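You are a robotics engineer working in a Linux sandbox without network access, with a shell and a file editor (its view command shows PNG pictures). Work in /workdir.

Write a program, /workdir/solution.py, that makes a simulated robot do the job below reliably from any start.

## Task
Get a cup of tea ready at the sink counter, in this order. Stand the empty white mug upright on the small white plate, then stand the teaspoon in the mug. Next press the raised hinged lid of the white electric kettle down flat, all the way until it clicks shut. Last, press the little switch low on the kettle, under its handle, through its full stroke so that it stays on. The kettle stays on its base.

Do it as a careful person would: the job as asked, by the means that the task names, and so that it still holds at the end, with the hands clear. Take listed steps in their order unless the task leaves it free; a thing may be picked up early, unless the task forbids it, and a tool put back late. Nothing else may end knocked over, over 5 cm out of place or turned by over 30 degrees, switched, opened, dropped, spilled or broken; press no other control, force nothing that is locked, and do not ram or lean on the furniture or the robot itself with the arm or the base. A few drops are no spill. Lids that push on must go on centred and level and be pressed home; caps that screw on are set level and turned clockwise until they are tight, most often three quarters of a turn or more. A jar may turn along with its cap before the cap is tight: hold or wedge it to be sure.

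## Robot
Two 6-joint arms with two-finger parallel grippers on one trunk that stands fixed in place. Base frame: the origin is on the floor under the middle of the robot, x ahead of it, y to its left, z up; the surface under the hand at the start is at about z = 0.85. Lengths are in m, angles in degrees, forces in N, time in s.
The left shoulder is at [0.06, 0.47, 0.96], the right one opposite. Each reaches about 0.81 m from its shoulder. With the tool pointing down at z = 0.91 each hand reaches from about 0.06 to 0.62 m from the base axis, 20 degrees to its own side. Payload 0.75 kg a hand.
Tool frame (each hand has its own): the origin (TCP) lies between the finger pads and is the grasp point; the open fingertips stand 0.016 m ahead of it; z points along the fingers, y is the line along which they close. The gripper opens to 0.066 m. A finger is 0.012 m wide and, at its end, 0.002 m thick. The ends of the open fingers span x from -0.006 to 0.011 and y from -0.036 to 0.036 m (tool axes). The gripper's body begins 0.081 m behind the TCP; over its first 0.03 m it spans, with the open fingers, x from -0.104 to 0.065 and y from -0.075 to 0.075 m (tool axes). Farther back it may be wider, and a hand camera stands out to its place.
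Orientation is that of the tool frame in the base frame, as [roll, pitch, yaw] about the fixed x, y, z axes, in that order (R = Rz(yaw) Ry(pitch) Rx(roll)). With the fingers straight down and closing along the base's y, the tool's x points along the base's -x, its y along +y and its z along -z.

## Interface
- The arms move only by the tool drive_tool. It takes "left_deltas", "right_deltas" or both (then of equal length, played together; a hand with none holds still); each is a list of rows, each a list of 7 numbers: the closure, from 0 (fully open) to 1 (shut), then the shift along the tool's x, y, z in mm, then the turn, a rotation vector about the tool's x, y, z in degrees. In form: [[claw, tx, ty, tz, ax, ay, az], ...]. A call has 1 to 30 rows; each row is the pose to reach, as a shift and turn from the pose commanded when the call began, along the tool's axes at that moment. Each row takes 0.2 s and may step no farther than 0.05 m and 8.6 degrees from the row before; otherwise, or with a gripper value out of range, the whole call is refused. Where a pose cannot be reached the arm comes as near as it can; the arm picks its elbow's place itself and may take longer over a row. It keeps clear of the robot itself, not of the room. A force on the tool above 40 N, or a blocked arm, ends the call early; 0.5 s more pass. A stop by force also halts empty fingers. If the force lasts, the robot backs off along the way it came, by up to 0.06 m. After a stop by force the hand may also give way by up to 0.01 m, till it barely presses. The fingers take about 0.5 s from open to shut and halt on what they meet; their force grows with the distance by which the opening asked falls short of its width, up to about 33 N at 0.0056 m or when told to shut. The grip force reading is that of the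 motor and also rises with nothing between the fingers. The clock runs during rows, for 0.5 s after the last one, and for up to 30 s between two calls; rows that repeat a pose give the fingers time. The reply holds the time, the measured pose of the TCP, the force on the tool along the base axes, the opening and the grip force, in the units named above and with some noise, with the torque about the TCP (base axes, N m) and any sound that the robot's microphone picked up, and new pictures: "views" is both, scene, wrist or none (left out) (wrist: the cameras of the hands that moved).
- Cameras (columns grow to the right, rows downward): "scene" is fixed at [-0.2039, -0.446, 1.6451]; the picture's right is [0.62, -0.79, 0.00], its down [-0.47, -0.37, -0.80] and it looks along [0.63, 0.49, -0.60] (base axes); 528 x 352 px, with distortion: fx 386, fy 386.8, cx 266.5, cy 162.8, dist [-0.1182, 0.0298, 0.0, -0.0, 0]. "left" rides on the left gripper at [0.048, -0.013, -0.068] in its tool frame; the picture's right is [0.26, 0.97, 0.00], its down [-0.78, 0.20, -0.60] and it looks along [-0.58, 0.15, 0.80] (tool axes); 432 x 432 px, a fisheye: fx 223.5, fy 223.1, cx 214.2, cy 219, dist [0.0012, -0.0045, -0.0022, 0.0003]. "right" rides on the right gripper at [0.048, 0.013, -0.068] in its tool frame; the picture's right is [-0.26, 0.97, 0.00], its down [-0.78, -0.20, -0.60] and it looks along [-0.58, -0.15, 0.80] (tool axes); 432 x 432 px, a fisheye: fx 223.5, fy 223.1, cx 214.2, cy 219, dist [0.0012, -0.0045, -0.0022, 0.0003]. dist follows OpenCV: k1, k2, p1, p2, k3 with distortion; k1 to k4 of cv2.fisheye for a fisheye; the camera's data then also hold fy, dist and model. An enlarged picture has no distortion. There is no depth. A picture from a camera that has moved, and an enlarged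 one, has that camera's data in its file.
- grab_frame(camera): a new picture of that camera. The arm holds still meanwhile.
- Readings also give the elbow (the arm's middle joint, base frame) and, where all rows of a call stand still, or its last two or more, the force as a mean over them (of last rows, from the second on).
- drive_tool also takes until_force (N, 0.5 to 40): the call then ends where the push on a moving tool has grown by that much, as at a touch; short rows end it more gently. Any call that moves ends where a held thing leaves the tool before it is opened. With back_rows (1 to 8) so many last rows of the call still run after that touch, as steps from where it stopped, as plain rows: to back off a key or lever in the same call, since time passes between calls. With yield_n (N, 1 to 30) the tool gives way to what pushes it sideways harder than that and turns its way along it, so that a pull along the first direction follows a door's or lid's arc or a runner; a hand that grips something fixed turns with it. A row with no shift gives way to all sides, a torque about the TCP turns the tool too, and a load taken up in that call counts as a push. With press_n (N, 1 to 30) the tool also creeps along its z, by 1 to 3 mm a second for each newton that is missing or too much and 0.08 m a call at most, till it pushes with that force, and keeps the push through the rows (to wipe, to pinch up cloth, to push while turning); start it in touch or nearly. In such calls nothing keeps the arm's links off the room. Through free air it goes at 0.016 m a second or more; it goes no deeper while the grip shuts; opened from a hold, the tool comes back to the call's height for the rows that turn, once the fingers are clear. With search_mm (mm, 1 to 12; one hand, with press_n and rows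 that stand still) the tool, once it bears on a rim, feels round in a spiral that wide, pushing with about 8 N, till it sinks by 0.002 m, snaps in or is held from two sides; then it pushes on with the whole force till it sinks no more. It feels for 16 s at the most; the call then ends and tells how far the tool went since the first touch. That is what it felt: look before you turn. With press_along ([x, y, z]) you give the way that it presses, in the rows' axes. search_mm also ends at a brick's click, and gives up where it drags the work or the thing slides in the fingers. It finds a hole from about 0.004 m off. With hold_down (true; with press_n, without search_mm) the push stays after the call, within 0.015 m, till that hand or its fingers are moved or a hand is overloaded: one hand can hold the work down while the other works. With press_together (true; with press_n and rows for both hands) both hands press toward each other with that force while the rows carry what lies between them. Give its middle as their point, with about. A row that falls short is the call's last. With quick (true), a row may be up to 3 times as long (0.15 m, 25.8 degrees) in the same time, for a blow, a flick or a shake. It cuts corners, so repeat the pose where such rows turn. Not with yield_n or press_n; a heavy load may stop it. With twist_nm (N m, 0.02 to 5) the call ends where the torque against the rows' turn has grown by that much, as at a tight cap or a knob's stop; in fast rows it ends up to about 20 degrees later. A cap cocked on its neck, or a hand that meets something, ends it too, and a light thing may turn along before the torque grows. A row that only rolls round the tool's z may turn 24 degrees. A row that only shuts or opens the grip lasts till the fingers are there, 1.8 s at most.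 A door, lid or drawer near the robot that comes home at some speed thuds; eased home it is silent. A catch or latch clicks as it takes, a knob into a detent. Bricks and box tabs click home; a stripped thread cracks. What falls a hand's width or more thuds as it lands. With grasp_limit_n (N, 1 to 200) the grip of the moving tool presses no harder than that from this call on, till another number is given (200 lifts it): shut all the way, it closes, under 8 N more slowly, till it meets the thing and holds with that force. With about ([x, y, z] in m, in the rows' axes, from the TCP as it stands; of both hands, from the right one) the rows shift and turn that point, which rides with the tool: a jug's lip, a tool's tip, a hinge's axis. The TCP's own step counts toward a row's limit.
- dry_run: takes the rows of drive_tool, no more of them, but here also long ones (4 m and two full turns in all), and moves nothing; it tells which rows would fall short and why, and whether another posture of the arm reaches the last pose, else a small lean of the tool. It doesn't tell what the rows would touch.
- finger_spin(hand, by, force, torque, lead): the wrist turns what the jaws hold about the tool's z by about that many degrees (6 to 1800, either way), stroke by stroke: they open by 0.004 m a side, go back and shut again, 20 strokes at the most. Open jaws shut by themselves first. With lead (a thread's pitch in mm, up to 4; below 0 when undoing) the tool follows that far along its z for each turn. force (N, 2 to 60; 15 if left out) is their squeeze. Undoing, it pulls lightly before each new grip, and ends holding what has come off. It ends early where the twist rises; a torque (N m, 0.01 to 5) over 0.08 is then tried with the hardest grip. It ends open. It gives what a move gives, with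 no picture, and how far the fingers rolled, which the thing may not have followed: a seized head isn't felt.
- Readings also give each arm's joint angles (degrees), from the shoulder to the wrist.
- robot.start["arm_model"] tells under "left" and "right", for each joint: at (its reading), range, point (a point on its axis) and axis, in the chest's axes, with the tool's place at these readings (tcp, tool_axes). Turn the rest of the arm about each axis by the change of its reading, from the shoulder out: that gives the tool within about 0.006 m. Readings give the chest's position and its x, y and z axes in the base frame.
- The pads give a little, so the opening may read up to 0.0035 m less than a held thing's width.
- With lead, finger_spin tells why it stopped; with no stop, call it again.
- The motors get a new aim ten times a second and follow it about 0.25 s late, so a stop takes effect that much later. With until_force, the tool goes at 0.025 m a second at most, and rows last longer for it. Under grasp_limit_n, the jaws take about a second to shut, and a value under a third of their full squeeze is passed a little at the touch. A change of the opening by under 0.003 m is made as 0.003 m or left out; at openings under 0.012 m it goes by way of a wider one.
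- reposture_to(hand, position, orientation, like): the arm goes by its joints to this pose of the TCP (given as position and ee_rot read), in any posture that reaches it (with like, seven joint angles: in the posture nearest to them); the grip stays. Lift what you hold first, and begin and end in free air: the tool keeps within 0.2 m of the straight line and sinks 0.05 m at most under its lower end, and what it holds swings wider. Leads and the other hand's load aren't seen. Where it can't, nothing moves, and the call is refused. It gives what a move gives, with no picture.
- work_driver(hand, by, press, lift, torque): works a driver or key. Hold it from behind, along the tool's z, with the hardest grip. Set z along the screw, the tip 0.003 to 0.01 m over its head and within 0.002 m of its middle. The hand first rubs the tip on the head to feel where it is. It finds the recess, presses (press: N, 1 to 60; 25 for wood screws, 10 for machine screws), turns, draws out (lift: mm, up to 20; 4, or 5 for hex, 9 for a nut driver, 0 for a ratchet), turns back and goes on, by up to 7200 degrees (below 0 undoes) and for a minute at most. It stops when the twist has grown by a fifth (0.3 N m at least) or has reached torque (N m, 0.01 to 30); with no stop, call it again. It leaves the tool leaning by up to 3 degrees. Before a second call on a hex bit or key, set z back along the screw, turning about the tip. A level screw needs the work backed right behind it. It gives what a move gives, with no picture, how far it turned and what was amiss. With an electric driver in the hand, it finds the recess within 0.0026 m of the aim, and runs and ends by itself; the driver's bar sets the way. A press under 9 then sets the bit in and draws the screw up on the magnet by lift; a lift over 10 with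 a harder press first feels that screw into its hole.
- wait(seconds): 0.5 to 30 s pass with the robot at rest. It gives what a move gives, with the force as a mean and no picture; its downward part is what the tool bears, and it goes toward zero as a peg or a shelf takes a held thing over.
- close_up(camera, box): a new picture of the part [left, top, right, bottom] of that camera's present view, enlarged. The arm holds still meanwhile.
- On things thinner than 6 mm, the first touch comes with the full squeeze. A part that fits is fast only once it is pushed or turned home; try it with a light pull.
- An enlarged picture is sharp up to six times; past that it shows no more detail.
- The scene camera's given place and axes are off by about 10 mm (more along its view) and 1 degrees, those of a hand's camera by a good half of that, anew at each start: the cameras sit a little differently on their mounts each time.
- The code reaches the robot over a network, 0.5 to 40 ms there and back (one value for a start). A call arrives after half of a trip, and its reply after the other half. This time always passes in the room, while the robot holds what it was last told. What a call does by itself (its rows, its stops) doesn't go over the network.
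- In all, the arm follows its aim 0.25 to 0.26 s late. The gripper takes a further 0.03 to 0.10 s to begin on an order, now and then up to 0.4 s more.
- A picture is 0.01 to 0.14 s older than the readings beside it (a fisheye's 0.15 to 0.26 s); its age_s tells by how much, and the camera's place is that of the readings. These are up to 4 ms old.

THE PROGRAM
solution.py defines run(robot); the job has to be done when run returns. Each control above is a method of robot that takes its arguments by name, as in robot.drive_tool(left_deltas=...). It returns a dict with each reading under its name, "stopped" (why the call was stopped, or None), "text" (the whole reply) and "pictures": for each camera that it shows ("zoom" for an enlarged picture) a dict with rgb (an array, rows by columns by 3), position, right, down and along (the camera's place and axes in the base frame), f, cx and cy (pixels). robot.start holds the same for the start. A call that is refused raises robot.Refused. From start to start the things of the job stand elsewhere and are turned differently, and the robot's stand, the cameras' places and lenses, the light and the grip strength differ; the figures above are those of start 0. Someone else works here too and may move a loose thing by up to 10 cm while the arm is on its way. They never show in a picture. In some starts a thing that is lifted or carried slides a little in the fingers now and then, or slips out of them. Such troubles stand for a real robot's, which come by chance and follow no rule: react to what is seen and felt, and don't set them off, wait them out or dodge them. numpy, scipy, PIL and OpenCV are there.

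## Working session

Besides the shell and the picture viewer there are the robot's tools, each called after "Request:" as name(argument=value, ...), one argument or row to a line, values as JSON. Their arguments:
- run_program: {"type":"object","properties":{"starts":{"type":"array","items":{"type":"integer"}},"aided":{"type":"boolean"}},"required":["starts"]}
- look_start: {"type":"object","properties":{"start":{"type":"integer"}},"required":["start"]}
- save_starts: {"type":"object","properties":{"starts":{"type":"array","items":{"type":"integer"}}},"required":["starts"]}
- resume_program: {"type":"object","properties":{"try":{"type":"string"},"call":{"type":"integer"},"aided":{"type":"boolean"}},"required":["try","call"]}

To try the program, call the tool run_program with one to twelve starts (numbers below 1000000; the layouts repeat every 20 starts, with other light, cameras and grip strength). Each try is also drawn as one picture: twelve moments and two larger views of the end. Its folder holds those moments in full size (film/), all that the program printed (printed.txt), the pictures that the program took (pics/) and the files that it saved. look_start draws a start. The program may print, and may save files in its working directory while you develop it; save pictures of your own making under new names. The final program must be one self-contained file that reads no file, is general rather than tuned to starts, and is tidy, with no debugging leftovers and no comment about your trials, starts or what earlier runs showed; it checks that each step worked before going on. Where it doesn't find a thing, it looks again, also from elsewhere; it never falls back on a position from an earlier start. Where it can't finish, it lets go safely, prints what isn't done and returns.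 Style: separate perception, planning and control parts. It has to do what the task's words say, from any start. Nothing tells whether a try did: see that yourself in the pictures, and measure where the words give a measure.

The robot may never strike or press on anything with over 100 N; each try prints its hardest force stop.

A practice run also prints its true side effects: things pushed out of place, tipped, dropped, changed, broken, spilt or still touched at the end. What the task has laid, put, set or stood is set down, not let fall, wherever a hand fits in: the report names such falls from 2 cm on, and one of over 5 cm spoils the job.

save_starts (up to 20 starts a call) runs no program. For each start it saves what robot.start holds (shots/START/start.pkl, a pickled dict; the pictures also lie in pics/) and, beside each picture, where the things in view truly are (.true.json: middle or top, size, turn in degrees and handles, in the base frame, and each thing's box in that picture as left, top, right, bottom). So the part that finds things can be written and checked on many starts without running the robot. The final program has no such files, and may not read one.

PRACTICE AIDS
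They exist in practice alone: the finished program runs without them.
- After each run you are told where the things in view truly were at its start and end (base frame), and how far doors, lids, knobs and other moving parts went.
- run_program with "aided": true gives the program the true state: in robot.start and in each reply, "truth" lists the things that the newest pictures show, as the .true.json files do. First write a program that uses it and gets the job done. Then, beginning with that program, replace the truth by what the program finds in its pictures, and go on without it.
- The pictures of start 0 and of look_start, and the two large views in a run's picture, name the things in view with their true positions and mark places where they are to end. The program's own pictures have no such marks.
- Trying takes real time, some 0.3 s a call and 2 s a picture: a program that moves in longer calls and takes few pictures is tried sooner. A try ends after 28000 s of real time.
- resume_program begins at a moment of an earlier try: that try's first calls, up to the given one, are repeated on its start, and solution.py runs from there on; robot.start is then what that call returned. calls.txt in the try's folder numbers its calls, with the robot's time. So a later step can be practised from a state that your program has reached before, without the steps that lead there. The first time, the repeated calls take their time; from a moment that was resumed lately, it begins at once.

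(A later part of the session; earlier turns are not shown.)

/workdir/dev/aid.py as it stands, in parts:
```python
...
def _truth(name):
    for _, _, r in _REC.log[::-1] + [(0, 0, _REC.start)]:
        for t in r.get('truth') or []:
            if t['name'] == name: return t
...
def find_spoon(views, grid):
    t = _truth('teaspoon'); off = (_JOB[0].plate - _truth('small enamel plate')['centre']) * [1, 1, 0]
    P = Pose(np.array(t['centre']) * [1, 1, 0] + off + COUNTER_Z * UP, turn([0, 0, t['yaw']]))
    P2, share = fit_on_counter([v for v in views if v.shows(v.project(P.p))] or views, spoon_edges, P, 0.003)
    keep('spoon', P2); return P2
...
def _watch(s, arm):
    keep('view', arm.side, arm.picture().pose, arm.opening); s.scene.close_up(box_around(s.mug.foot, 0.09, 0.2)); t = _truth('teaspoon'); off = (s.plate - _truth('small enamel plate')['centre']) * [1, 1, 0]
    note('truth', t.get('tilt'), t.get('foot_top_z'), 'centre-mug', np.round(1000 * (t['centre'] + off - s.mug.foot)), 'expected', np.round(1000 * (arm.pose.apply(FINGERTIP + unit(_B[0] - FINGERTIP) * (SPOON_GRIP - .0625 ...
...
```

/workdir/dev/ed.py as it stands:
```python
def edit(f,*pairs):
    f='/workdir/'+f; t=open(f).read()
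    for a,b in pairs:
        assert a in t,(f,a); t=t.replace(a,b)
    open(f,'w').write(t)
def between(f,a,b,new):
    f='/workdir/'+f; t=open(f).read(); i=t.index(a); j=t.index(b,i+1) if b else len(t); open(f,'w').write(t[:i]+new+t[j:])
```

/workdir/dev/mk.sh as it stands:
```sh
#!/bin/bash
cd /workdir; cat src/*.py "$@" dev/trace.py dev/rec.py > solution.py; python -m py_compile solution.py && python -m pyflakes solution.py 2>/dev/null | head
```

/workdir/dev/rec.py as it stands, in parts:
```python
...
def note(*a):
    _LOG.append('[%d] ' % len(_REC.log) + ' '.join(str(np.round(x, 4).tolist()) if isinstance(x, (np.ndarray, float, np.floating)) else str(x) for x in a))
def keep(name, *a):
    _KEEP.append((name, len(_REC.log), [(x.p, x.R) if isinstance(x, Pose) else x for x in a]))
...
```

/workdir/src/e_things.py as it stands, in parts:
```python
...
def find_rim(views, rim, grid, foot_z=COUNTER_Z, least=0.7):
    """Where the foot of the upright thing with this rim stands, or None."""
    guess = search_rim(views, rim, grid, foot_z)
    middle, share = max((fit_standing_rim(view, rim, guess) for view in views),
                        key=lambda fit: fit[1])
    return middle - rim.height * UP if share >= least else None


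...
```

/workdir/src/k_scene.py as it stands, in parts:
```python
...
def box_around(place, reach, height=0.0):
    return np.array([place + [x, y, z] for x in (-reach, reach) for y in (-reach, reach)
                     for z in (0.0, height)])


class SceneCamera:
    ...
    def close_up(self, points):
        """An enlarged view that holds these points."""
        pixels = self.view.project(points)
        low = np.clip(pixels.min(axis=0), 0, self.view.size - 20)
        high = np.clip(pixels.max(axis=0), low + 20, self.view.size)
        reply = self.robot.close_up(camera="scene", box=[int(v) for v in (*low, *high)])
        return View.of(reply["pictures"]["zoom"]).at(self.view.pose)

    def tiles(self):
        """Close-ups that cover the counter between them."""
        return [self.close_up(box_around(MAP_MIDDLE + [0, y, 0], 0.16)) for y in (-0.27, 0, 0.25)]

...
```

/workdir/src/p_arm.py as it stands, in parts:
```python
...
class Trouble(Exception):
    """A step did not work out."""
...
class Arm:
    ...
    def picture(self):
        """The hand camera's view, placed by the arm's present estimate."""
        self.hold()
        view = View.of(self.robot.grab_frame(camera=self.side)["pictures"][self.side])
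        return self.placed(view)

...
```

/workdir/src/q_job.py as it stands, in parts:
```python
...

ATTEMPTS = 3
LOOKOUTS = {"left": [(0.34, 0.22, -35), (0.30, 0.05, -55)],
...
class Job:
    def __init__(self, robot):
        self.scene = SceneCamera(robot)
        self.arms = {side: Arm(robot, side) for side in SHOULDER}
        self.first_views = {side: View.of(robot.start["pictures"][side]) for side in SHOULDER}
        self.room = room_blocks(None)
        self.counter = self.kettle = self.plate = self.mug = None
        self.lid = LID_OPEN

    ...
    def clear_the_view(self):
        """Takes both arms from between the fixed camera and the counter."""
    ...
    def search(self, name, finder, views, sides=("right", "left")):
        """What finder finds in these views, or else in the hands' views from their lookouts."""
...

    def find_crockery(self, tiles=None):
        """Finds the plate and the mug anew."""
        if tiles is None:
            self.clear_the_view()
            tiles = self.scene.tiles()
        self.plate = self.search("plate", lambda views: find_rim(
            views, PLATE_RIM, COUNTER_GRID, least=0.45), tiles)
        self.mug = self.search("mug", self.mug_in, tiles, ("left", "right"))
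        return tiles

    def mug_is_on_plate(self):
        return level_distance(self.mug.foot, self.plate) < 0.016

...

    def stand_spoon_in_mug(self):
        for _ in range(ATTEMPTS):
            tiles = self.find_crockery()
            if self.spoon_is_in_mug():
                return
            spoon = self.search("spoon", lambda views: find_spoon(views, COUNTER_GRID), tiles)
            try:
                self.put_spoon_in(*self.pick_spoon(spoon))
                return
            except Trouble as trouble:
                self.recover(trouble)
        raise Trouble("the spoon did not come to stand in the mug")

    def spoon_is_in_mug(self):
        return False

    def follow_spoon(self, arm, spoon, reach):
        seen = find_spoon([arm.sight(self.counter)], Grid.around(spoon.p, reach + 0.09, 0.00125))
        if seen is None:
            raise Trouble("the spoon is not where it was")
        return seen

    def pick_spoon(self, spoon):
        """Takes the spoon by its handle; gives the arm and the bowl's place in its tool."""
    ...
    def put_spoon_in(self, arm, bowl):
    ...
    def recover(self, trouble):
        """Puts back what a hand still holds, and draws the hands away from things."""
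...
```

View /workdir/runs/009_start0/film.png

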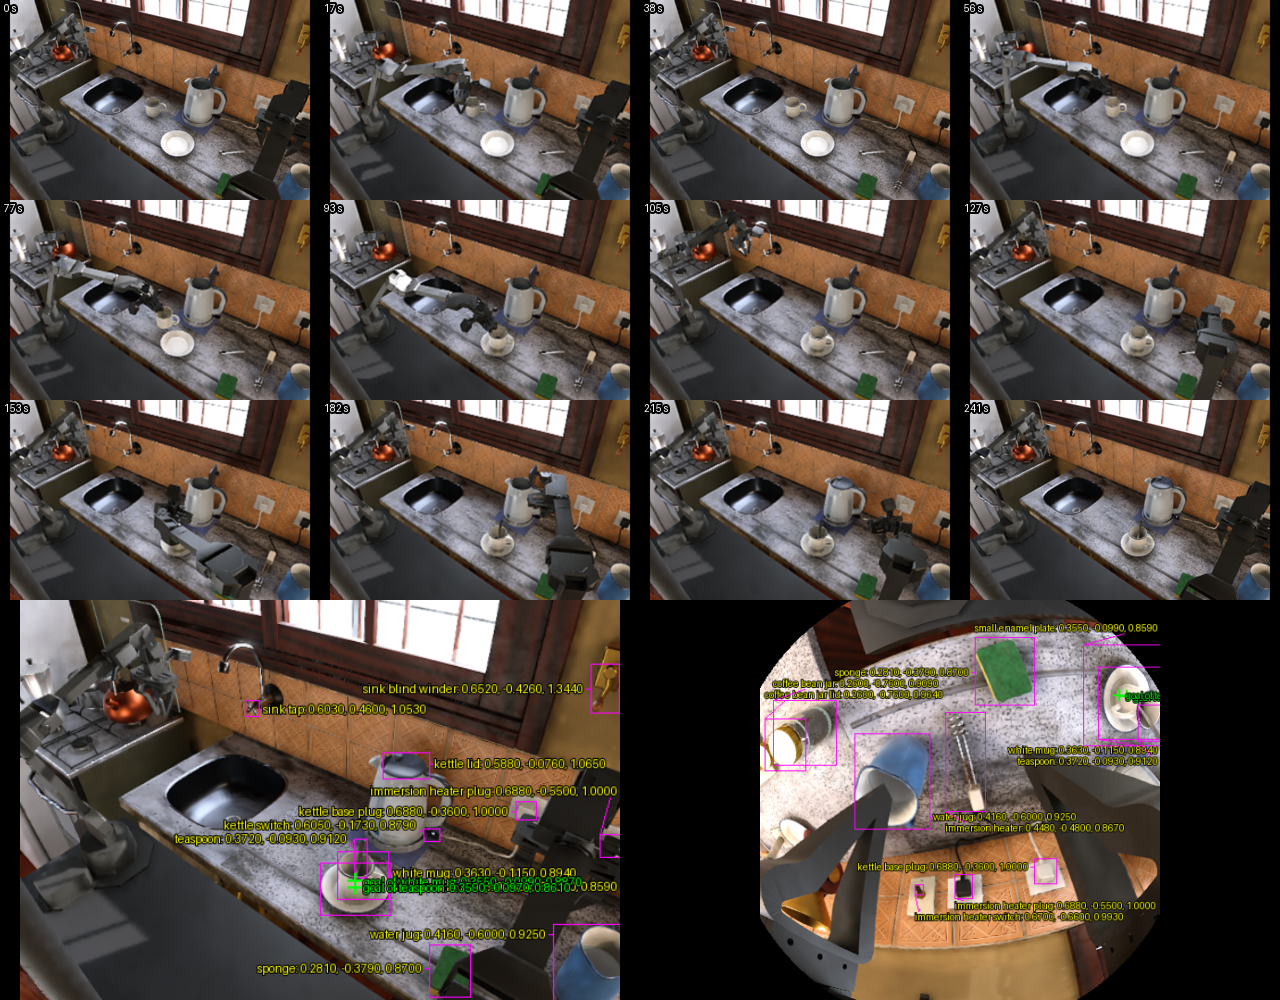

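```bash
cd /workdir && cat > /tmp/e.py <<'EOF'
exec(open('/workdir/dev/ed.py').read())
between('src/q_job.py','    def stand_spoon_in_mug','    def follow_spoon','''    def stand_spoon_in_mug(self):
        for _ in range(ATTEMPTS):
            spoon = self.search("spoon", lambda views: find_spoon(views, COUNTER_GRID), self.tiles)
            try:
                self.put_spoon_in(*self.pick_spoon(spoon))
            except Trouble as trouble:
                self.recover(trouble)
            self.find_crockery()
            if self.spoon_is_in_mug():
                return
        raise Trouble("the spoon did not come to stand in the mug")

    def spoon_is_in_mug(self):
        return False

''')
between('src/q_job.py','    def find_crockery','    def mug_is_on_plate','''    def find_crockery(self, tiles=None):
        """Finds the plate and the mug in these close-ups, or in new ones."""
        self.clear_the_view()
        self.tiles = tiles or self.scene.tiles()
        self.plate = self.search("plate", lambda views: find_rim(
            views, PLATE_RIM, COUNTER_GRID, least=0.6), self.tiles)
        self.mug = self.search("mug", self.mug_in, self.tiles, ("left", "right"))

''')
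edit('src/q_job.py',("self.counter = self.kettle =","self.counter = self.tiles = self.kettle ="),("ATTEMPTS = 3","ATTEMPTS = 4"))
open('/workdir/dev/aid.py','a').write('''
def _in_mug(s):
    s.scene.close_up(box_around(s.mug.foot, 0.07, 0.13)); t = _truth('teaspoon'); keep('inmug', s.mug.foot); note('in mug?', t)
    return t['centre'][2] > 0.89
Job.spoon_is_in_mug = _in_mug
''')
edit('dev/aid.py',("keep('view', arm.side, arm.picture().pose, arm.opening); s.scene.close_up(box_around(s.mug.foot, 0.09, 0.2)); ","keep('view', arm.side, arm.picture().pose, arm.opening); "))
EOF
python /tmp/e.py; dev/mk.sh dev/aid.py
```

```text
(no output)
```

Request:
run_program(
  starts=[1,3,4,7,8,10,15,19],
  aided=true,
)

```text
start 1: the program ran to its end; ended at 325 s after 237 calls; force stops 0; side effects: none; picture: runs/010_start1/film.png
truly, at the start (base frame, m): white mug middle [0.454, 0.143, 0.889], turned -40.0 degrees; small enamel plate middle [0.355, -0.099, 0.86], turned -124.0 degrees; teaspoon middle [0.437, -0.33, 0.853], turned -152.0 degrees; grounds mug top [0.44, 0.155, 0.856], turned -40.0 degrees; kettle lid middle [0.593, -0.125, 1.119], turned to 82.0 degrees (shut 0.0, open 82.0); kettle switch middle [0.602, -0.177, 0.889], turned to 0.0 degrees (shut 0.0, open 14.0); water jug middle [0.416, -0.6, 0.925], turned 0.0 degrees; sponge middle [0.281, -0.379, 0.87]; sink tap middle [0.603, 0.46, 1.053], turned to 0.0 degrees (shut 0.0, open 120.0); immersion heater middle [0.448, -0.48, 0.867], turned 180.0 degrees; coffee bean jar lid middle [0.26, -0.76, 0.964], turned -90.0 degrees; coffee bean jar middle [0.26, -0.76, 0.909], turned -90.0 degrees; sink blind winder middle [0.652, -0.426, 1.344], turned to 0.0 degrees (shut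 0.0, open 1440.0); immersion heater plug middle [0.688, -0.55, 1.0], turned -90.0 degrees; kettle base plug middle [0.688, -0.36, 1.0], turned -90.0 degrees; immersion heater switch middle [0.67, -0.66, 0.993], turned to -0.0 degrees (shut 0.0, open 55.0)
truly, at the end (base frame, m): white mug middle [0.367, -0.113, 0.894], turned -60.0 degrees; small enamel plate middle [0.355, -0.099, 0.859], turned -124.0 degrees; teaspoon middle [0.446, -0.324, 0.853], turned -156.0 degrees; grounds mug top [0.357, -0.097, 0.861], turned -60.0 degrees; kettle lid middle [0.593, -0.125, 1.119], turned to 82.0 degrees (shut 0.0, open 82.0); kettle switch middle [0.602, -0.177, 0.889], turned to 0.0 degrees (shut 0.0, open 14.0); water jug middle [0.416, -0.6, 0.925], turned 0.0 degrees; sponge middle [0.281, -0.379, 0.87]; sink tap middle [0.603, 0.46, 1.053], turned to 0.0 degrees (shut 0.0, open 120.0); immersion heater middle [0.448, -0.48, 0.867], turned 180.0 degrees; coffee bean jar lid middle [0.26, -0.76, 0.964], turned -90.0 degrees; sink blind winder middle [0.652, -0.426, 1.344], turned to 0.0 degrees (shut 0.0, open 1440.0); coffee bean jar middle [0.26, -0.76, 0.909], turned -90.0 degrees; immersion heater plug middle [0.688, -0.55, 1.0], turned -90.0 degrees; kettle base plug middle [0.688, -0.36, 1.0], turned -90.0 degrees; immersion heater cord middle [0.65, -0.503, 0.875]
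truly, parts that move: kettle lid turns from 0 (shut) to 82 (open) degrees: 82 at the start, 82 to 82 on the way, 82 at the end; kettle switch turns from 0 (shut) to 14 (open) degrees: 0 at the start, 0 to 0 on the way, 0 at the end; sink tap turns from 0 (shut) to 120 (open) degrees: 0 at the start, 0 to 0 on the way, 0 at the end; sink blind winder turns from 0 (shut) to 1440 (open) degrees: 0 at the start, 0 to 0 on the way, 0 at the end; immersion heater switch turns from 0 (shut) to 55 (open) degrees: -0 at the start, -0 to -0 on the way, -0 at the end
Beginning this step again, because the mug is out of the spoon's reach.
Beginning this step again, because the mug is out of the spoon's reach.
Beginning this step again, because the mug is out of the spoon's reach.
Beginning this step again, because the mug is out of the spoon's reach.
Not done, because the spoon did not come to stand in the mug: standing the spoon in the mug; shutting the kettle's lid; switching the kettle on

start 3: the program ran to its end; ended at 268 s after 199 calls; force stops 0; side effects: none; picture: runs/010_start3/film.png
truly, at the start (base frame, m): white mug middle [0.522, 0.111, 0.889], turned -12.0 degrees; small enamel plate middle [0.356, -0.017, 0.859], turned 127.0 degrees; teaspoon middle [0.449, -0.365, 0.853], turned -61.0 degrees; grounds mug top [0.504, 0.115, 0.856], turned -12.0 degrees; kettle lid middle [0.593, -0.125, 1.119], turned to 82.0 degrees (shut 0.0, open 82.0); kettle switch middle [0.602, -0.177, 0.889], turned to 0.0 degrees (shut 0.0, open 14.0); water jug middle [0.416, -0.6, 0.925], turned 0.0 degrees; sponge middle [0.281, -0.379, 0.87]; sink tap middle [0.603, 0.46, 1.053], turned to 0.0 degrees (shut 0.0, open 120.0); immersion heater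 middle [0.448, -0.48, 0.867], turned 180.0 degrees; coffee bean jar lid middle [0.26, -0.76, 0.964], turned -90.0 degrees; coffee bean jar middle [0.26, -0.76, 0.909], turned -90.0 degrees; sink blind winder middle [0.652, -0.426, 1.344], turned to 0.0 degrees (shut 0.0, open 1440.0); immersion heater plug middle [0.688, -0.55, 1.0], turned -90.0 degrees; kettle base plug middle [0.688, -0.36, 1.0], turned -90.0 degrees; immersion heater switch middle [0.67, -0.66, 0.993], turned to -0.0 degrees (shut 0.0, open 55.0)
truly, at the end (base frame, m): white mug middle [0.375, -0.028, 0.894], turned -30.0 degrees; small enamel plate middle [0.356, -0.017, 0.859], turned 127.0 degrees; teaspoon middle [0.372, -0.014, 0.912], turned -163.0 degrees; grounds mug top [0.359, -0.018, 0.861], turned -30.0 degrees; kettle lid middle [0.586, -0.078, 1.065], turned to -0.0 degrees (shut 0.0, open 82.0); kettle switch middle [0.605, -0.175, 0.879], turned to 14.0 degrees (shut 0.0, open 14.0); water jug middle [0.416, -0.6, 0.925], turned 0.0 degrees; sponge middle [0.281, -0.379, 0.87]; sink tap middle [0.603, 0.46, 1.053], turned to 0.0 degrees (shut 0.0, open 120.0); immersion heater middle [0.448, -0.48, 0.867], turned 180.0 degrees; coffee bean jar lid middle [0.26, -0.76, 0.964], turned -90.0 degrees; coffee bean jar middle [0.26, -0.76, 0.909], turned -90.0 degrees; sink blind winder middle [0.652, -0.426, 1.344], turned to 0.0 degrees (shut 0.0, open 1440.0); immersion heater plug middle [0.688, -0.55, 1.0], turned -90.0 degrees; kettle base plug middle [0.688, -0.36, 1.0], turned -90.0 degrees; immersion heater switch middle [0.67, -0.66, 0.993], turned to -0.0 degrees (shut 0.0, open 55.0)
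truly, parts that move: kettle lid turns from 0 (shut) to 82 (open) degrees: 82 at the start, -0 to 82 on the way, -0 at the end; kettle switch turns from 0 (shut) to 14 (open) degrees: 0 at the start, 0 to 14 on the way, 14 at the end; sink tap turns from 0 (shut) to 120 (open) degrees: 0 at the start, 0 to 0 on the way, 0 at the end; sink blind winder turns from 0 (shut) to 1440 (open) degrees: 0 at the start, 0 to 0 on the way, 0 at the end; immersion heater switch turns from 0 (shut) to 55 (open) degrees: -0 at the start, -0 to -0 on the way, -0 at the end

start 4: the program ran to its end; ended at 257 s after 179 calls; force stops 0; side effects: none; picture: runs/010_start4/film.png
truly, at the start (base frame, m): white mug middle [0.371, 0.198, 0.889], turned -38.0 degrees; small enamel plate middle [0.353, -0.049, 0.86], turned -47.0 degrees; teaspoon middle [0.468, -0.306, 0.853], turned -71.0 degrees; grounds mug top [0.356, 0.209, 0.856], turned -38.0 degrees; kettle lid middle [0.593, -0.125, 1.119], turned to 82.0 degrees (shut 0.0, open 82.0); kettle switch middle [0.602, -0.177, 0.889], turned to 0.0 degrees (shut 0.0, open 14.0); water jug middle [0.416, -0.6, 0.925], turned 0.0 degrees; sponge middle [0.281, -0.379, 0.87]; sink tap middle [0.603, 0.46, 1.053], turned to 0.0 degrees (shut 0.0, open 120.0); immersion heater middle [0.448, -0.48, 0.867], turned 180.0 degrees; coffee bean jar lid middle [0.26, -0.76, 0.964], turned -90.0 degrees; coffee bean jar middle [0.26, -0.76, 0.909], turned -90.0 degrees; sink blind winder middle [0.652, -0.426, 1.344], turned to 0.0 degrees (shut 0.0, open 1440.0); immersion heater plug middle [0.688, -0.55, 1.0], turned -90.0 degrees; kettle base plug middle [0.688, -0.36, 1.0], turned -90.0 degrees; immersion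 heater switch middle [0.67, -0.66, 0.993], turned to -0.0 degrees (shut 0.0, open 55.0)
truly, at the end (base frame, m): white mug middle [0.367, -0.066, 0.894], turned -58.0 degrees; small enamel plate middle [0.355, -0.049, 0.86], turned -46.0 degrees; teaspoon middle [0.373, -0.044, 0.914], turned -163.0 degrees; grounds mug top [0.357, -0.05, 0.861], turned -58.0 degrees; kettle lid middle [0.583, -0.077, 1.065], turned to -0.0 degrees (shut 0.0, open 82.0); kettle switch middle [0.602, -0.174, 0.879], turned to 14.0 degrees (shut 0.0, open 14.0); water jug middle [0.416, -0.6, 0.925], turned 0.0 degrees; sponge middle [0.281, -0.379, 0.87]; sink tap middle [0.603, 0.46, 1.053], turned to 0.0 degrees (shut 0.0, open 120.0); immersion heater middle [0.448, -0.48, 0.867], turned 180.0 degrees; coffee bean jar lid middle [0.26, -0.76, 0.964], turned -90.0 degrees; coffee bean jar middle [0.26, -0.76, 0.909], turned -90.0 degrees; sink blind winder middle [0.652, -0.426, 1.344], turned to 0.0 degrees (shut 0.0, open 1440.0); immersion heater plug middle [0.688, -0.55, 1.0], turned -90.0 degrees; kettle base plug middle [0.688, -0.36, 1.0], turned -90.0 degrees; immersion heater switch middle [0.67, -0.66, 0.993], turned to -0.0 degrees (shut 0.0, open 55.0)
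truly, parts that move: kettle lid turns from 0 (shut) to 82 (open) degrees: 82 at the start, -0 to 82 on the way, -0 at the end; kettle switch turns from 0 (shut) to 14 (open) degrees: 0 at the start, 0 to 14 on the way, 14 at the end; sink tap turns from 0 (shut) to 120 (open) degrees: 0 at the start, 0 to 0 on the way, 0 at the end; sink blind winder turns from 0 (shut) to 1440 (open) degrees: 0 at the start, 0 to 0 on the way, 0 at the end; immersion heater switch turns from 0 (shut) to 55 (open) degrees: -0 at the start, -0 to -0 on the way, -0 at the end

start 7: the program ran to its end; ended at 271 s after 201 calls; force stops 0; side effects: none; picture: runs/010_start7/film.png
truly, at the start (base frame, m): white mug middle [0.514, 0.148, 0.889], turned -90.0 degrees; small enamel plate middle [0.352, -0.018, 0.861], turned 117.0 degrees; teaspoon middle [0.466, -0.323, 0.853], turned -122.0 degrees; grounds mug top [0.514, 0.167, 0.856], turned -90.0 degrees; kettle lid middle [0.593, -0.075, 1.119], turned to 82.0 degrees (shut 0.0, open 82.0); kettle switch middle [0.602, -0.127, 0.889], turned to 0.0 degrees (shut 0.0, open 14.0); water jug middle [0.416, -0.55, 0.925], turned 0.0 degrees; coffee bean jar lid middle [0.26, -0.71, 0.964], turned -90.0 degrees; sponge middle [0.281, -0.329, 0.87]; sink tap middle [0.603, 0.51, 1.053], turned to 0.0 degrees (shut 0.0, open 120.0); immersion heater middle [0.448, -0.43, 0.867], turned 180.0 degrees; coffee bean jar middle [0.26, -0.71, 0.909], turned -90.0 degrees; sink blind winder middle [0.652, -0.376, 1.344], turned to 0.0 degrees (shut 0.0, open 1440.0); immersion heater plug middle [0.688, -0.5, 1.0], turned -90.0 degrees; ground coffee jar lid middle [0.25, -0.82, 0.934], turned -90.0 degrees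; immersion heater switch middle [0.67, -0.61, 0.993], turned to -0.0 degrees (shut 0.0, open 55.0)
truly, at the end (base frame, m): white mug middle [0.348, -0.038, 0.895], turned -109.0 degrees; small enamel plate middle [0.352, -0.018, 0.861], turned 117.0 degrees; teaspoon middle [0.377, -0.012, 0.919], turned -165.0 degrees; grounds mug top [0.353, -0.02, 0.862], turned -109.0 degrees; kettle lid middle [0.586, -0.029, 1.065], turned to -0.0 degrees (shut 0.0, open 82.0); kettle switch middle [0.605, -0.126, 0.879], turned to 14.0 degrees (shut 0.0, open 14.0); water jug middle [0.416, -0.55, 0.925], turned 0.0 degrees; coffee bean jar lid middle [0.26, -0.71, 0.964], turned -90.0 degrees; sink tap middle [0.603, 0.51, 1.053], turned to 0.0 degrees (shut 0.0, open 120.0); sponge middle [0.281, -0.329, 0.87]; immersion heater middle [0.448, -0.43, 0.867], turned 180.0 degrees; coffee bean jar middle [0.26, -0.71, 0.909], turned -90.0 degrees; sink blind winder middle [0.652, -0.376, 1.344], turned to 0.0 degrees (shut 0.0, open 1440.0); immersion heater plug middle [0.688, -0.5, 1.0], turned -90.0 degrees; ground coffee jar lid middle [0.25, -0.82, 0.934], turned -90.0 degrees; immersion heater switch middle [0.67, -0.61, 0.993], turned to -0.0 degrees (shut 0.0, open 55.0)
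truly, parts that move: kettle lid turns from 0 (shut) to 82 (open) degrees: 82 at the start, -0 to 82 on the way, -0 at the end; kettle switch turns from 0 (shut) to 14 (open) degrees: 0 at the start, 0 to 14 on the way, 14 at the end; sink tap turns from 0 (shut) to 120 (open) degrees: 0 at the start, 0 to 0 on the way, 0 at the end; sink blind winder turns from 0 (shut) to 1440 (open) degrees: 0 at the start, 0 to 0 on the way, 0 at the end; immersion heater switch turns from 0 (shut) to 55 (open) degrees: -0 at the start, -0 to -0 on the way, -0 at the end; coffee mill crank turns from 0 (shut) to 360 (open) degrees: 0 at the start, 0 to 0 on the way, 0 at the end

start 8: the program ran to its end; ended at 384 s after 266 calls; force stops 1, the hardest at 40 N; side effects: none; picture: runs/010_start8/film.png
truly, at the start (base frame, m): white mug middle [0.546, 0.112, 0.889], turned -163.0 degrees; small enamel plate middle [0.357, -0.065, 0.859], turned -45.0 degrees; teaspoon middle [0.476, -0.234, 0.853], turned -32.0 degrees; kettle lid middle [0.593, -0.125, 1.119], turned to 82.0 degrees (shut 0.0, open 82.0); kettle switch middle [0.602, -0.177, 0.889], turned to 0.0 degrees (shut 0.0, open 14.0); water jug middle [0.416, -0.6, 0.925], turned 0.0 degrees; sponge middle [0.281, -0.379, 0.87]; sink tap middle [0.603, 0.46, 1.053], turned to 0.0 degrees (shut 0.0, open 120.0); immersion heater middle [0.448, -0.48, 0.867], turned 180.0 degrees; coffee bean jar lid middle [0.26, -0.76, 0.964], turned -90.0 degrees; coffee bean jar middle [0.26, -0.76, 0.909], turned -90.0 degrees; sink blind winder middle [0.652, -0.426, 1.344], turned to 0.0 degrees (shut 0.0, open 1440.0); immersion heater plug middle [0.688, -0.55, 1.0], turned -90.0 degrees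; kettle base plug middle [0.688, -0.36, 1.0], turned -90.0 degrees; immersion heater switch middle [0.67, -0.66, 0.993], turned to -0.0 degrees (shut 0.0, open 55.0)
truly, at the end (base frame, m): white mug middle [0.339, -0.063, 0.894], turned 171.0 degrees; small enamel plate middle [0.357, -0.065, 0.859], turned -45.0 degrees; teaspoon middle [0.361, -0.05, 0.913], turned -104.0 degrees; grounds mug top [0.358, -0.066, 0.861], turned 171.0 degrees; kettle lid middle [0.586, -0.08, 1.065], turned to -0.0 degrees (shut 0.0, open 82.0); kettle switch middle [0.602, -0.176, 0.879], turned to 14.0 degrees (shut 0.0, open 14.0); water jug middle [0.416, -0.6, 0.925], turned 0.0 degrees; sponge middle [0.281, -0.379, 0.87]; sink tap middle [0.603, 0.46, 1.053], turned to 0.0 degrees (shut 0.0, open 120.0); immersion heater middle [0.448, -0.48, 0.867], turned 180.0 degrees; coffee bean jar lid middle [0.26, -0.76, 0.964], turned -90.0 degrees; sink blind winder middle [0.652, -0.426, 1.344], turned to 0.0 degrees (shut 0.0, open 1440.0); coffee bean jar middle [0.26, -0.76, 0.909], turned -90.0 degrees; immersion heater plug middle [0.688, -0.55, 1.0], turned -90.0 degrees; kettle base plug middle [0.688, -0.36, 1.0], turned -90.0 degrees; immersion heater switch middle [0.67, -0.66, 0.993], turned to -0.0 degrees (shut 0.0, open 55.0)
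truly, parts that move: kettle lid turns from 0 (shut) to 82 (open) degrees: 82 at the start, -0 to 82 on the way, -0 at the end; kettle switch turns from 0 (shut) to 14 (open) degrees: 0 at the start, 0 to 14 on the way, 14 at the end; sink tap turns from 0 (shut) to 120 (open) degrees: 0 at the start, 0 to 0 on the way, 0 at the end; sink blind winder turns from 0 (shut) to 1440 (open) degrees: 0 at the start, 0 to 0 on the way, 0 at the end; immersion heater switch turns from 0 (shut) to 55 (open) degrees: -0 at the start, -0 to -0 on the way, -0 at the end
Beginning this step again, because the mug is not where it was.
Beginning this step again, because the mug is not where it was.

start 10: the program ran to its end; ended at 485 s after 351 calls; force stops 0; side effects: none; picture: runs/010_start10/film.png
truly, at the start (base frame, m): white mug middle [0.529, 0.204, 0.889], turned 22.0 degrees; small enamel plate middle [0.354, -0.145, 0.859], turned -115.0 degrees; teaspoon middle [0.493, -0.265, 0.853], turned -158.0 degrees; grounds mug top [0.512, 0.197, 0.856], turned 22.0 degrees; kettle lid middle [0.593, -0.125, 1.119], turned to 82.0 degrees (shut 0.0, open 82.0); kettle switch middle [0.602, -0.177, 0.889], turned to 0.0 degrees (shut 0.0, open 14.0); water jug middle [0.416, -0.6, 0.925], turned 0.0 degrees; sponge middle [0.281, -0.379, 0.87]; sink tap middle [0.603, 0.46, 1.053], turned to 0.0 degrees (shut 0.0, open 120.0); immersion heater middle [0.448, -0.48, 0.867], turned 180.0 degrees; coffee bean jar lid middle [0.26, -0.76, 0.964], turned -90.0 degrees; coffee bean jar middle [0.26, -0.76, 0.909], turned -90.0 degrees; sink blind winder middle [0.652, -0.426, 1.344], turned to 0.0 degrees (shut 0.0, open 1440.0); immersion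 heater plug middle [0.688, -0.55, 1.0], turned -90.0 degrees; kettle base plug middle [0.688, -0.36, 1.0], turned -90.0 degrees; immersion heater switch middle [0.67, -0.66, 0.993], turned to -0.0 degrees (shut 0.0, open 55.0)
truly, at the end (base frame, m): white mug middle [0.375, -0.148, 0.894], turned -13.0 degrees; small enamel plate middle [0.354, -0.145, 0.859], turned -115.0 degrees; teaspoon middle [0.491, -0.188, 0.853], turned -174.0 degrees; grounds mug top [0.356, -0.144, 0.861], turned -13.0 degrees; kettle lid middle [0.593, -0.125, 1.119], turned to 81.8 degrees (shut 0.0, open 82.0); kettle switch middle [0.602, -0.177, 0.888], turned to 0.0 degrees (shut 0.0, open 14.0); water jug middle [0.416, -0.6, 0.925], turned 0.0 degrees; sponge middle [0.281, -0.379, 0.87]; sink tap middle [0.603, 0.46, 1.053], turned to 0.0 degrees (shut 0.0, open 120.0); immersion heater middle [0.448, -0.48, 0.867], turned 180.0 degrees; coffee bean jar lid middle [0.26, -0.76, 0.964], turned -90.0 degrees; sink blind winder middle [0.652, -0.426, 1.344], turned to 0.0 degrees (shut 0.0, open 1440.0); coffee bean jar middle [0.26, -0.76, 0.909], turned -90.0 degrees; immersion heater plug middle [0.688, -0.55, 1.0], turned -90.0 degrees; immersion heater cord middle [0.65, -0.503, 0.875]
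truly, parts that move: kettle lid turns from 0 (shut) to 82 (open) degrees: 82 at the start, 81.8 to 82 on the way, 81.8 at the end; kettle switch turns from 0 (shut) to 14 (open) degrees: 0 at the start, 0 to 0 on the way, 0 at the end; sink tap turns from 0 (shut) to 120 (open) degrees: 0 at the start, 0 to 0 on the way, 0 at the end; sink blind winder turns from 0 (shut) to 1440 (open) degrees: 0 at the start, 0 to 0 on the way, 0 at the end; immersion heater switch turns from 0 (shut) to 55 (open) degrees: -0 at the start, -0 to -0 on the way, -0 at the end
Beginning this step again, because the left arm was stopped (stopped in row 7 (left hand): the held thing left the tool; the commanded pose is now the measured one).
Beginning this step again, because the spoon is not in the hand.
Beginning this step again, because the right arm was stopped (stopped in row 3 (right hand): the held thing left the tool; the commanded pose is now the measured one).
Beginning this step again, because the spoon is not in the hand.
Beginning this step again, because the spoon is not in the hand.
Not done, because the spoon did not come to stand in the mug: standing the spoon in the mug; shutting the kettle's lid; switching the kettle on

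start 15: the program ran to its end; ended at 424 s after 313 calls; force stops 0; side effects: none; picture: runs/010_start15/film.png
truly, at the start (base frame, m): white mug middle [0.367, 0.111, 0.889], turned -65.0 degrees; small enamel plate middle [0.352, -0.174, 0.861], turned -164.0 degrees; teaspoon middle [0.501, -0.316, 0.853], turned 138.0 degrees; grounds mug top [0.359, 0.128, 0.856], turned -65.0 degrees; kettle lid middle [0.593, -0.125, 1.119], turned to 82.0 degrees (shut 0.0, open 82.0); kettle switch middle [0.602, -0.177, 0.889], turned to 0.0 degrees (shut 0.0, open 14.0); water jug middle [0.416, -0.6, 0.925], turned 0.0 degrees; sponge middle [0.281, -0.379, 0.87]; sink tap middle [0.603, 0.46, 1.053], turned to 0.0 degrees (shut 0.0, open 120.0); immersion heater middle [0.448, -0.48, 0.867], turned 180.0 degrees; coffee bean jar lid middle [0.26, -0.76, 0.964], turned -90.0 degrees; coffee bean jar middle [0.26, -0.76, 0.909], turned -90.0 degrees; sink blind winder middle [0.652, -0.426, 1.344], turned to 0.0 degrees (shut 0.0, open 1440.0); immersion heater plug middle [0.688, -0.55, 1.0], turned -90.0 degrees; kettle base plug middle [0.688, -0.36, 1.0], turned -90.0 degrees; immersion heater switch middle [0.67, -0.66, 0.993], turned to -0.0 degrees (shut 0.0, open 55.0)
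truly, at the end (base frame, m): white mug middle [0.355, -0.189, 0.895], turned -87.0 degrees; small enamel plate middle [0.352, -0.174, 0.861], turned -164.0 degrees; teaspoon middle [0.504, -0.312, 0.853], turned 138.0 degrees; grounds mug top [0.353, -0.17, 0.862], turned -87.0 degrees; kettle lid middle [0.593, -0.125, 1.119], turned to 82.0 degrees (shut 0.0, open 82.0); kettle switch middle [0.602, -0.177, 0.889], turned to 0.0 degrees (shut 0.0, open 14.0); water jug middle [0.416, -0.6, 0.925], turned 0.0 degrees; sponge middle [0.281, -0.379, 0.87]; sink tap middle [0.603, 0.46, 1.053], turned to 0.0 degrees (shut 0.0, open 120.0); immersion heater middle [0.448, -0.48, 0.867], turned 180.0 degrees; coffee bean jar lid middle [0.26, -0.76, 0.964], turned -90.0 degrees; coffee bean jar middle [0.26, -0.76, 0.909], turned -90.0 degrees; sink blind winder middle [0.652, -0.426, 1.344], turned to 0.0 degrees (shut 0.0, open 1440.0); immersion heater plug middle [0.688, -0.55, 1.0], turned -90.0 degrees; kettle base plug middle [0.688, -0.36, 1.0], turned -90.0 degrees; immersion heater switch middle [0.67, -0.66, 0.993], turned to -0.0 degrees (shut 0.0, open 55.0)
truly, parts that move: kettle lid turns from 0 (shut) to 82 (open) degrees: 82 at the start, 82 to 82 on the way, 82 at the end; kettle switch turns from 0 (shut) to 14 (open) degrees: 0 at the start, 0 to 0 on the way, 0 at the end; sink tap turns from 0 (shut) to 120 (open) degrees: 0 at the start, 0 to 0 on the way, 0 at the end; sink blind winder turns from 0 (shut) to 1440 (open) degrees: 0 at the start, 0 to 0 on the way, 0 at the end; immersion heater switch turns from 0 (shut) to 55 (open) degrees: -0 at the start, -0 to -0 on the way, -0 at the end
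Beginning this step again, because the mug is not where it was.
Beginning this step again, because the right arm was stopped (stopped in row 6 (right hand): the held thing left the tool; the commanded pose is now the measured one).
Beginning this step again, because the mug is out of the spoon's reach.
Beginning this step again, because the mug is out of the spoon's reach.
Beginning this step again, because the mug is out of the spoon's reach.
Not done, because the spoon did not come to stand in the mug: standing the spoon in the mug; shutting the kettle's lid; switching the kettle on

start 19: the program ran to its end; ended at 372 s after 262 calls; force stops 1, the hardest at 45 N; side effects: none; picture: runs/010_start19/film.png
truly, at the start (base frame, m): white mug middle [0.561, 0.077, 0.889], turned 98.0 degrees; small enamel plate middle [0.36, -0.179, 0.859], turned 36.0 degrees; teaspoon middle [0.389, -0.342, 0.853], turned -23.0 degrees; kettle lid middle [0.593, -0.175, 1.119], turned to 82.0 degrees (shut 0.0, open 82.0); kettle switch middle [0.602, -0.227, 0.889], turned to 0.0 degrees (shut 0.0, open 14.0); sponge middle [0.281, -0.429, 0.87]; water jug middle [0.416, -0.65, 0.925], turned 0.0 degrees; sink tap middle [0.603, 0.41, 1.053], turned to 0.0 degrees (shut 0.0, open 120.0); immersion heater middle [0.448, -0.53, 0.867], turned 180.0 degrees; coffee bean jar lid middle [0.26, -0.81, 0.964], turned -90.0 degrees; sink blind winder middle [0.652, -0.476, 1.344], turned to 0.0 degrees (shut 0.0, open 1440.0); kettle base plug middle [0.688, -0.41, 1.0], turned -90.0 degrees; coffee bean jar middle [0.26, -0.81, 0.909], turned -90.0 degrees; immersion heater plug middle [0.688, -0.6, 1.0], turned -90.0 degrees
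truly, at the end (base frame, m): white mug middle [0.369, -0.158, 0.894], turned 69.0 degrees; small enamel plate middle [0.36, -0.179, 0.859], turned 36.0 degrees; teaspoon middle [0.381, -0.173, 0.914], turned -175.0 degrees; grounds mug top [0.362, -0.175, 0.861], turned 69.0 degrees; kettle lid middle [0.588, -0.127, 1.065], turned to -0.0 degrees (shut 0.0, open 82.0); kettle switch middle [0.604, -0.224, 0.879], turned to 14.0 degrees (shut 0.0, open 14.0); sponge middle [0.281, -0.429, 0.87]; sink tap middle [0.603, 0.41, 1.053], turned to 0.0 degrees (shut 0.0, open 120.0); water jug middle [0.416, -0.65, 0.925], turned 0.0 degrees; immersion heater middle [0.448, -0.53, 0.867], turned 180.0 degrees; sink blind winder middle [0.652, -0.476, 1.344], turned to 0.0 degrees (shut 0.0, open 1440.0); coffee bean jar lid middle [0.26, -0.81, 0.964], turned -90.0 degrees; kettle base plug middle [0.688, -0.41, 1.0], turned -90.0 degrees; immersion heater plug middle [0.688, -0.6, 1.0], turned -90.0 degrees; coffee bean jar middle [0.26, -0.81, 0.909], turned -90.0 degrees
truly, parts that move: kettle lid turns from 0 (shut) to 82 (open) degrees: 82 at the start, -0 to 82 on the way, -0 at the end; kettle switch turns from 0 (shut) to 14 (open) degrees: 0 at the start, 0 to 14 on the way, 14 at the end; sink tap turns from 0 (shut) to 120 (open) degrees: 0 at the start, 0 to 0 on the way, 0 at the end; sink blind winder turns from 0 (shut) to 1440 (open) degrees: 0 at the start, 0 to 0 on the way, 0 at the end; immersion heater switch turns from 0 (shut) to 55 (open) degrees: -0 at the start, -0 to -0 on the way, -0 at the end
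Beginning this step again, because the mug is not where it was.
```

```bash
cd /workdir; for n in 8 19; do echo "== $n"; grep -E -B3 -A1 "!! None|> recover" runs/010_start$n/notes.txt | cut -c1-190; grep -E "^\[[0-9]+\] press|!! cl" runs/010_start$n/notes.txt | cut -c1-200; done; echo "== 10";  grep -E "!!|> recover|press|held|find_spoon|sight r" runs/010_start10/notes.txt | cut -c1-170 | sed -n '1,60p'
```

```text
== 8
[38]   sight l 253 [-3, 2, -1, 0, 0, 0] tip [565, 151, 952] open 33.9
[38]   rim mug  [0.35]
[38] find_mug None
[38] > recover the mug is not where it was
[46]   rim plate [354.3, -67.5, 850.0] [1.0, 1.0, 0.73]
--
[121]   sight r 148 [0, 1, 0, 0, 0, 0] tip [446, -219, 892] open 66.1
[125]   sight r 55 [0, 0, -1, 0, 0, 0] tip [446, -220, 858] open 33.9
[129] press 5.4 2.2/6 -0.0/13 -0.0/12
[130] !! None stopped in row 1 (right hand): the force on the tool passed its limit at 40 N (the readings are from after the stop); the commanded pose is now the measured one
[133]   sight r 97 [0, 0, 0, 0, 0, 0] tip [445, -217, 884] open 11.8
[138]   sight r 165 [3, 1, 3, 0, 0, 0] tip [346, -103, 1000] open 11.8
[138]   rim mug  [0.69]
[138] find_mug None
[138] > recover the mug is not where it was
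[151]   rim plate [354.3, -67.6, 850.0] [0.84, 0.89, 0.5]
[96] press 68.5 67.0/5 62.9/5 62.5/14 62.5/15
[129] press 5.4 2.2/6 -0.0/13 -0.0/12
[181] press 4.4 2.1/4 0.0/8 -0.0/17
[200] press 105.1 100.3/6 100.4/9 100.3/8
[234] !! click None
[234] press 231.3 229.6/6 227.3/10 227.0/4 225.4/-2 223.2/16*
[258] !! click None
[258] press 51.6 50.3/3 50.1/3 46.6/3 46.0/7 43.8/6 35.5/4*
== 19
[90]   sight r 236 [0, 0, 0, 0, 0, 0] tip [398, -6, 956] open 34.1
[90]   rim mug  [1.0]
[90] find_mug Mug[424.4, 66.3, 850.0] None
[90] > recover the mug is not where it was
[99]   rim plate [360.3, -178.8, 850.0] [1.0, 1.0, 0.02]
--
[172]   sight r 118 [0, 0, 0, 0, 0, 0] tip [359, -328, 890] open 66.0
[176]   sight r 50 [0, 0, 0, 0, 0, 0] tip [359, -329, 857] open 34.1
[180] press 4.6 1.1/6 0.1/15 0.1/24
[181] !! None stopped in row 1 (right hand): the force on the tool passed its limit at 45 N (the readings are from after the stop); the commanded pose is now the measured one
[184]   sight r 79 [0, 0, 0, 0, 0, 0] tip [360, -329, 884] open 11.8
[64] press 60.0 55.8/5 56.1/13 56.4/14
[146] press 67.0 63.5/6 63.1/10 62.9/10
[180] press 4.6 1.1/6 0.1/15 0.1/24
[200] press 105.5 101.5/6 97.9/8 97.3/10
[235] !! click None
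[235] press 232.3 229.4/7 227.1/9 226.9/9 226.3/6 226.1/1 224.2/12 223.9/9 222.9/15*
[255] !! click None
[255] press 52.6 49.8/4 46.1/6 46.0/7 39.2/4*
== 10
[58] held P[509.4, 196.1, 960.2]h-0z[0.01, 0.01, 1.0] moved [6.0, 2.7, 1.1, -0.7, 0.4, 0.0] 0.96 1
[59] !! None stopped in row 7 (left hand): the held thing left the tool; the commanded pose is now the measured one
[59] > recover the left arm was stopped (stopped in row 7 (left hand): the held thing left the tool; the 
[101] held P[502.0, 179.3, 966.2]h-0z[0.01, -0.1, 1.0] moved [7.8, 2.0, 5.8, 5.4, 1.1, -0.0] 0.95 1
[105] held P[370.0, 22.7, 967.4]h-22z[-0.03, -0.1, 0.99] moved [0.2, -0.1, -0.4, 0.7, 0.4, -0.0] 0.95 1
[110] held P[360.0, 24.6, 941.3]h-22z[0.0, 0.01, 1.0] moved [-0.1, 0.1, 0.1, -0.3, -0.1, -0.0] 0.95 1
[118] press 60.4 57.2/5 54.7/4 54.2/10 54.3/13
[136]   sight r 383 [-7, -11, -4, 0, 2, -2] tip [338, 43, 997] open 66.0
[145]   sight r 304 [1, 2, 0, 0, 0, 0] tip [343, 54, 958] open 34.0
[153]   sight r 218 [0, 1, 0, 0, 0, 0] tip [344, 51, 932] open 34.0
[160]   sight r 131 [0, 0, 0, 0, 0, 0] tip [342, 52, 907] open 34.0
[165]   sight r 199 [-1, -1, 1, 0, 0, 0] tip [341, 50, 940] open 4.3
[165] held P[360.9, 18.1, 960.2]h1z[-0.0, -0.02, 1.0] moved [0.9, -0.2, 0.0, 1.2, -0.3, 0.0] 1.0 1
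[169]   sight r 251 [5, 5, 5, 0, 0, 0] tip [340, -109, 949] open 4.3
[169] held P[353.6, -144.8, 969.2]h-10z[-0.01, -0.03, 1.0] moved [0.0, 0.0, 0.1, 0.2, -0.1, 0.0] 1.02 1
[174]   sight r 157 [0, 0, 0, 0, 0, 0] tip [334, -113, 926] open 4.3
[174] held P[348.1, -147.4, 946.8]h-10z[-0.01, -0.0, 1.0] moved [-0.1, -0.0, 0.1, 0.1, -0.1, -0.0] 1.0 1
[179] press 68.7 63.6/5 62.2/14 62.1/11
[191] find_spoon P[488.4, -266.6, 850.0]h-157z[0.0, 0.0, 1.0]
[199]   sight r 296 [6, 0, -1, 0, 0, 0] tip [524, -252, 940] open 66.0
[199] find_spoon P[486.4, -267.3, 850.0]h-158z[0.0, 0.0, 1.0]
[204]   sight r 181 [0, 0, 0, 0, 0, 0] tip [516, -256, 890] open 66.0
[211]   sight r 54 [0, 0, 0, 0, 0, 0] tip [517, -255, 858] open 34.0
[214] press 5.6 4.8/4 4.3/4
[218]   sight r 90 [0, 1, 0, 0, 0, 0] tip [515, -257, 874] open 0.0
[218] > recover the spoon is not in the hand
[228] find_spoon P[488.3, -266.0, 850.0]h-157z[0.0, 0.0, 1.0]
[236]   sight r 287 [0, 1, 0, 0, 0, 0] tip [518, -251, 936] open 65.7
[236] find_spoon P[486.4, -266.9, 850.0]h-158z[0.0, 0.0, 1.0]
[242]   sight r 175 [0, 0, 0, 0, 0, 0] tip [515, -254, 889] open 65.7
[247]   sight r 59 [0, 0, 0, 0, 0, 0] tip [517, -254, 859] open 33.7
[251] press 5.3 2.0/5 -0.1/11 -0.2/16
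[255]   sight r 68 [0, 0, 0, 0, 0, 0] tip [513, -251, 869] open 11.9
[257] !! None stopped in row 3 (right hand): the held thing left the tool; the commanded pose is now the measured one
[257] > recover the right arm was stopped (stopped in row 3 (right hand): the held thing left the tool; th
[266] find_spoon P[488.3, -200.5, 850.0]h-176z[0.0, 0.0, 1.0]
[274]   sight r 183 [-1, -1, 2, 1, 0, 0] tip [519, -200, 933] open 65.7
[274] find_spoon P[487.0, -200.3, 850.0]h-177z[0.0, 0.0, 1.0]
[282]   sight r 111 [-1, 0, -1, 0, 0, 0] tip [520, -198, 891] open 65.7
[289]   sight r None [0, 0, 0, 0, 0, 0] tip [520, -198, 859] open 33.7
[292] press 6.0 6.0/17 6.0/12
[296]   sight r None [0, 0, 0, 0, 0, 0] tip [515, -197, 866] open 0.0
[296] > recover the spoon is not in the hand
[306] find_spoon P[485.3, -194.7, 850.0]h-175z[0.0, 0.0, 1.0]
[314]   sight r 159 [0, 0, 1, 0, 0, 0] tip [519, -189, 937] open 66.0
[314] find_spoon P[484.7, -194.5, 850.0]h-175z[0.0, 0.0, 1.0]
[322]   sight r 105 [0, 0, 0, 0, 0, 0] tip [516, -192, 889] open 66.0
[330]   sight r None [0, 0, 0, 0, 0, 0] tip [517, -192, 858] open 34.0
[334] press 6.0 5.9/12 6.0/17
[338]   sight r None [0, 0, 0, 0, 0, 0] tip [514, -191, 871] open 0.0
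[338] > recover the spoon is not in the hand
```

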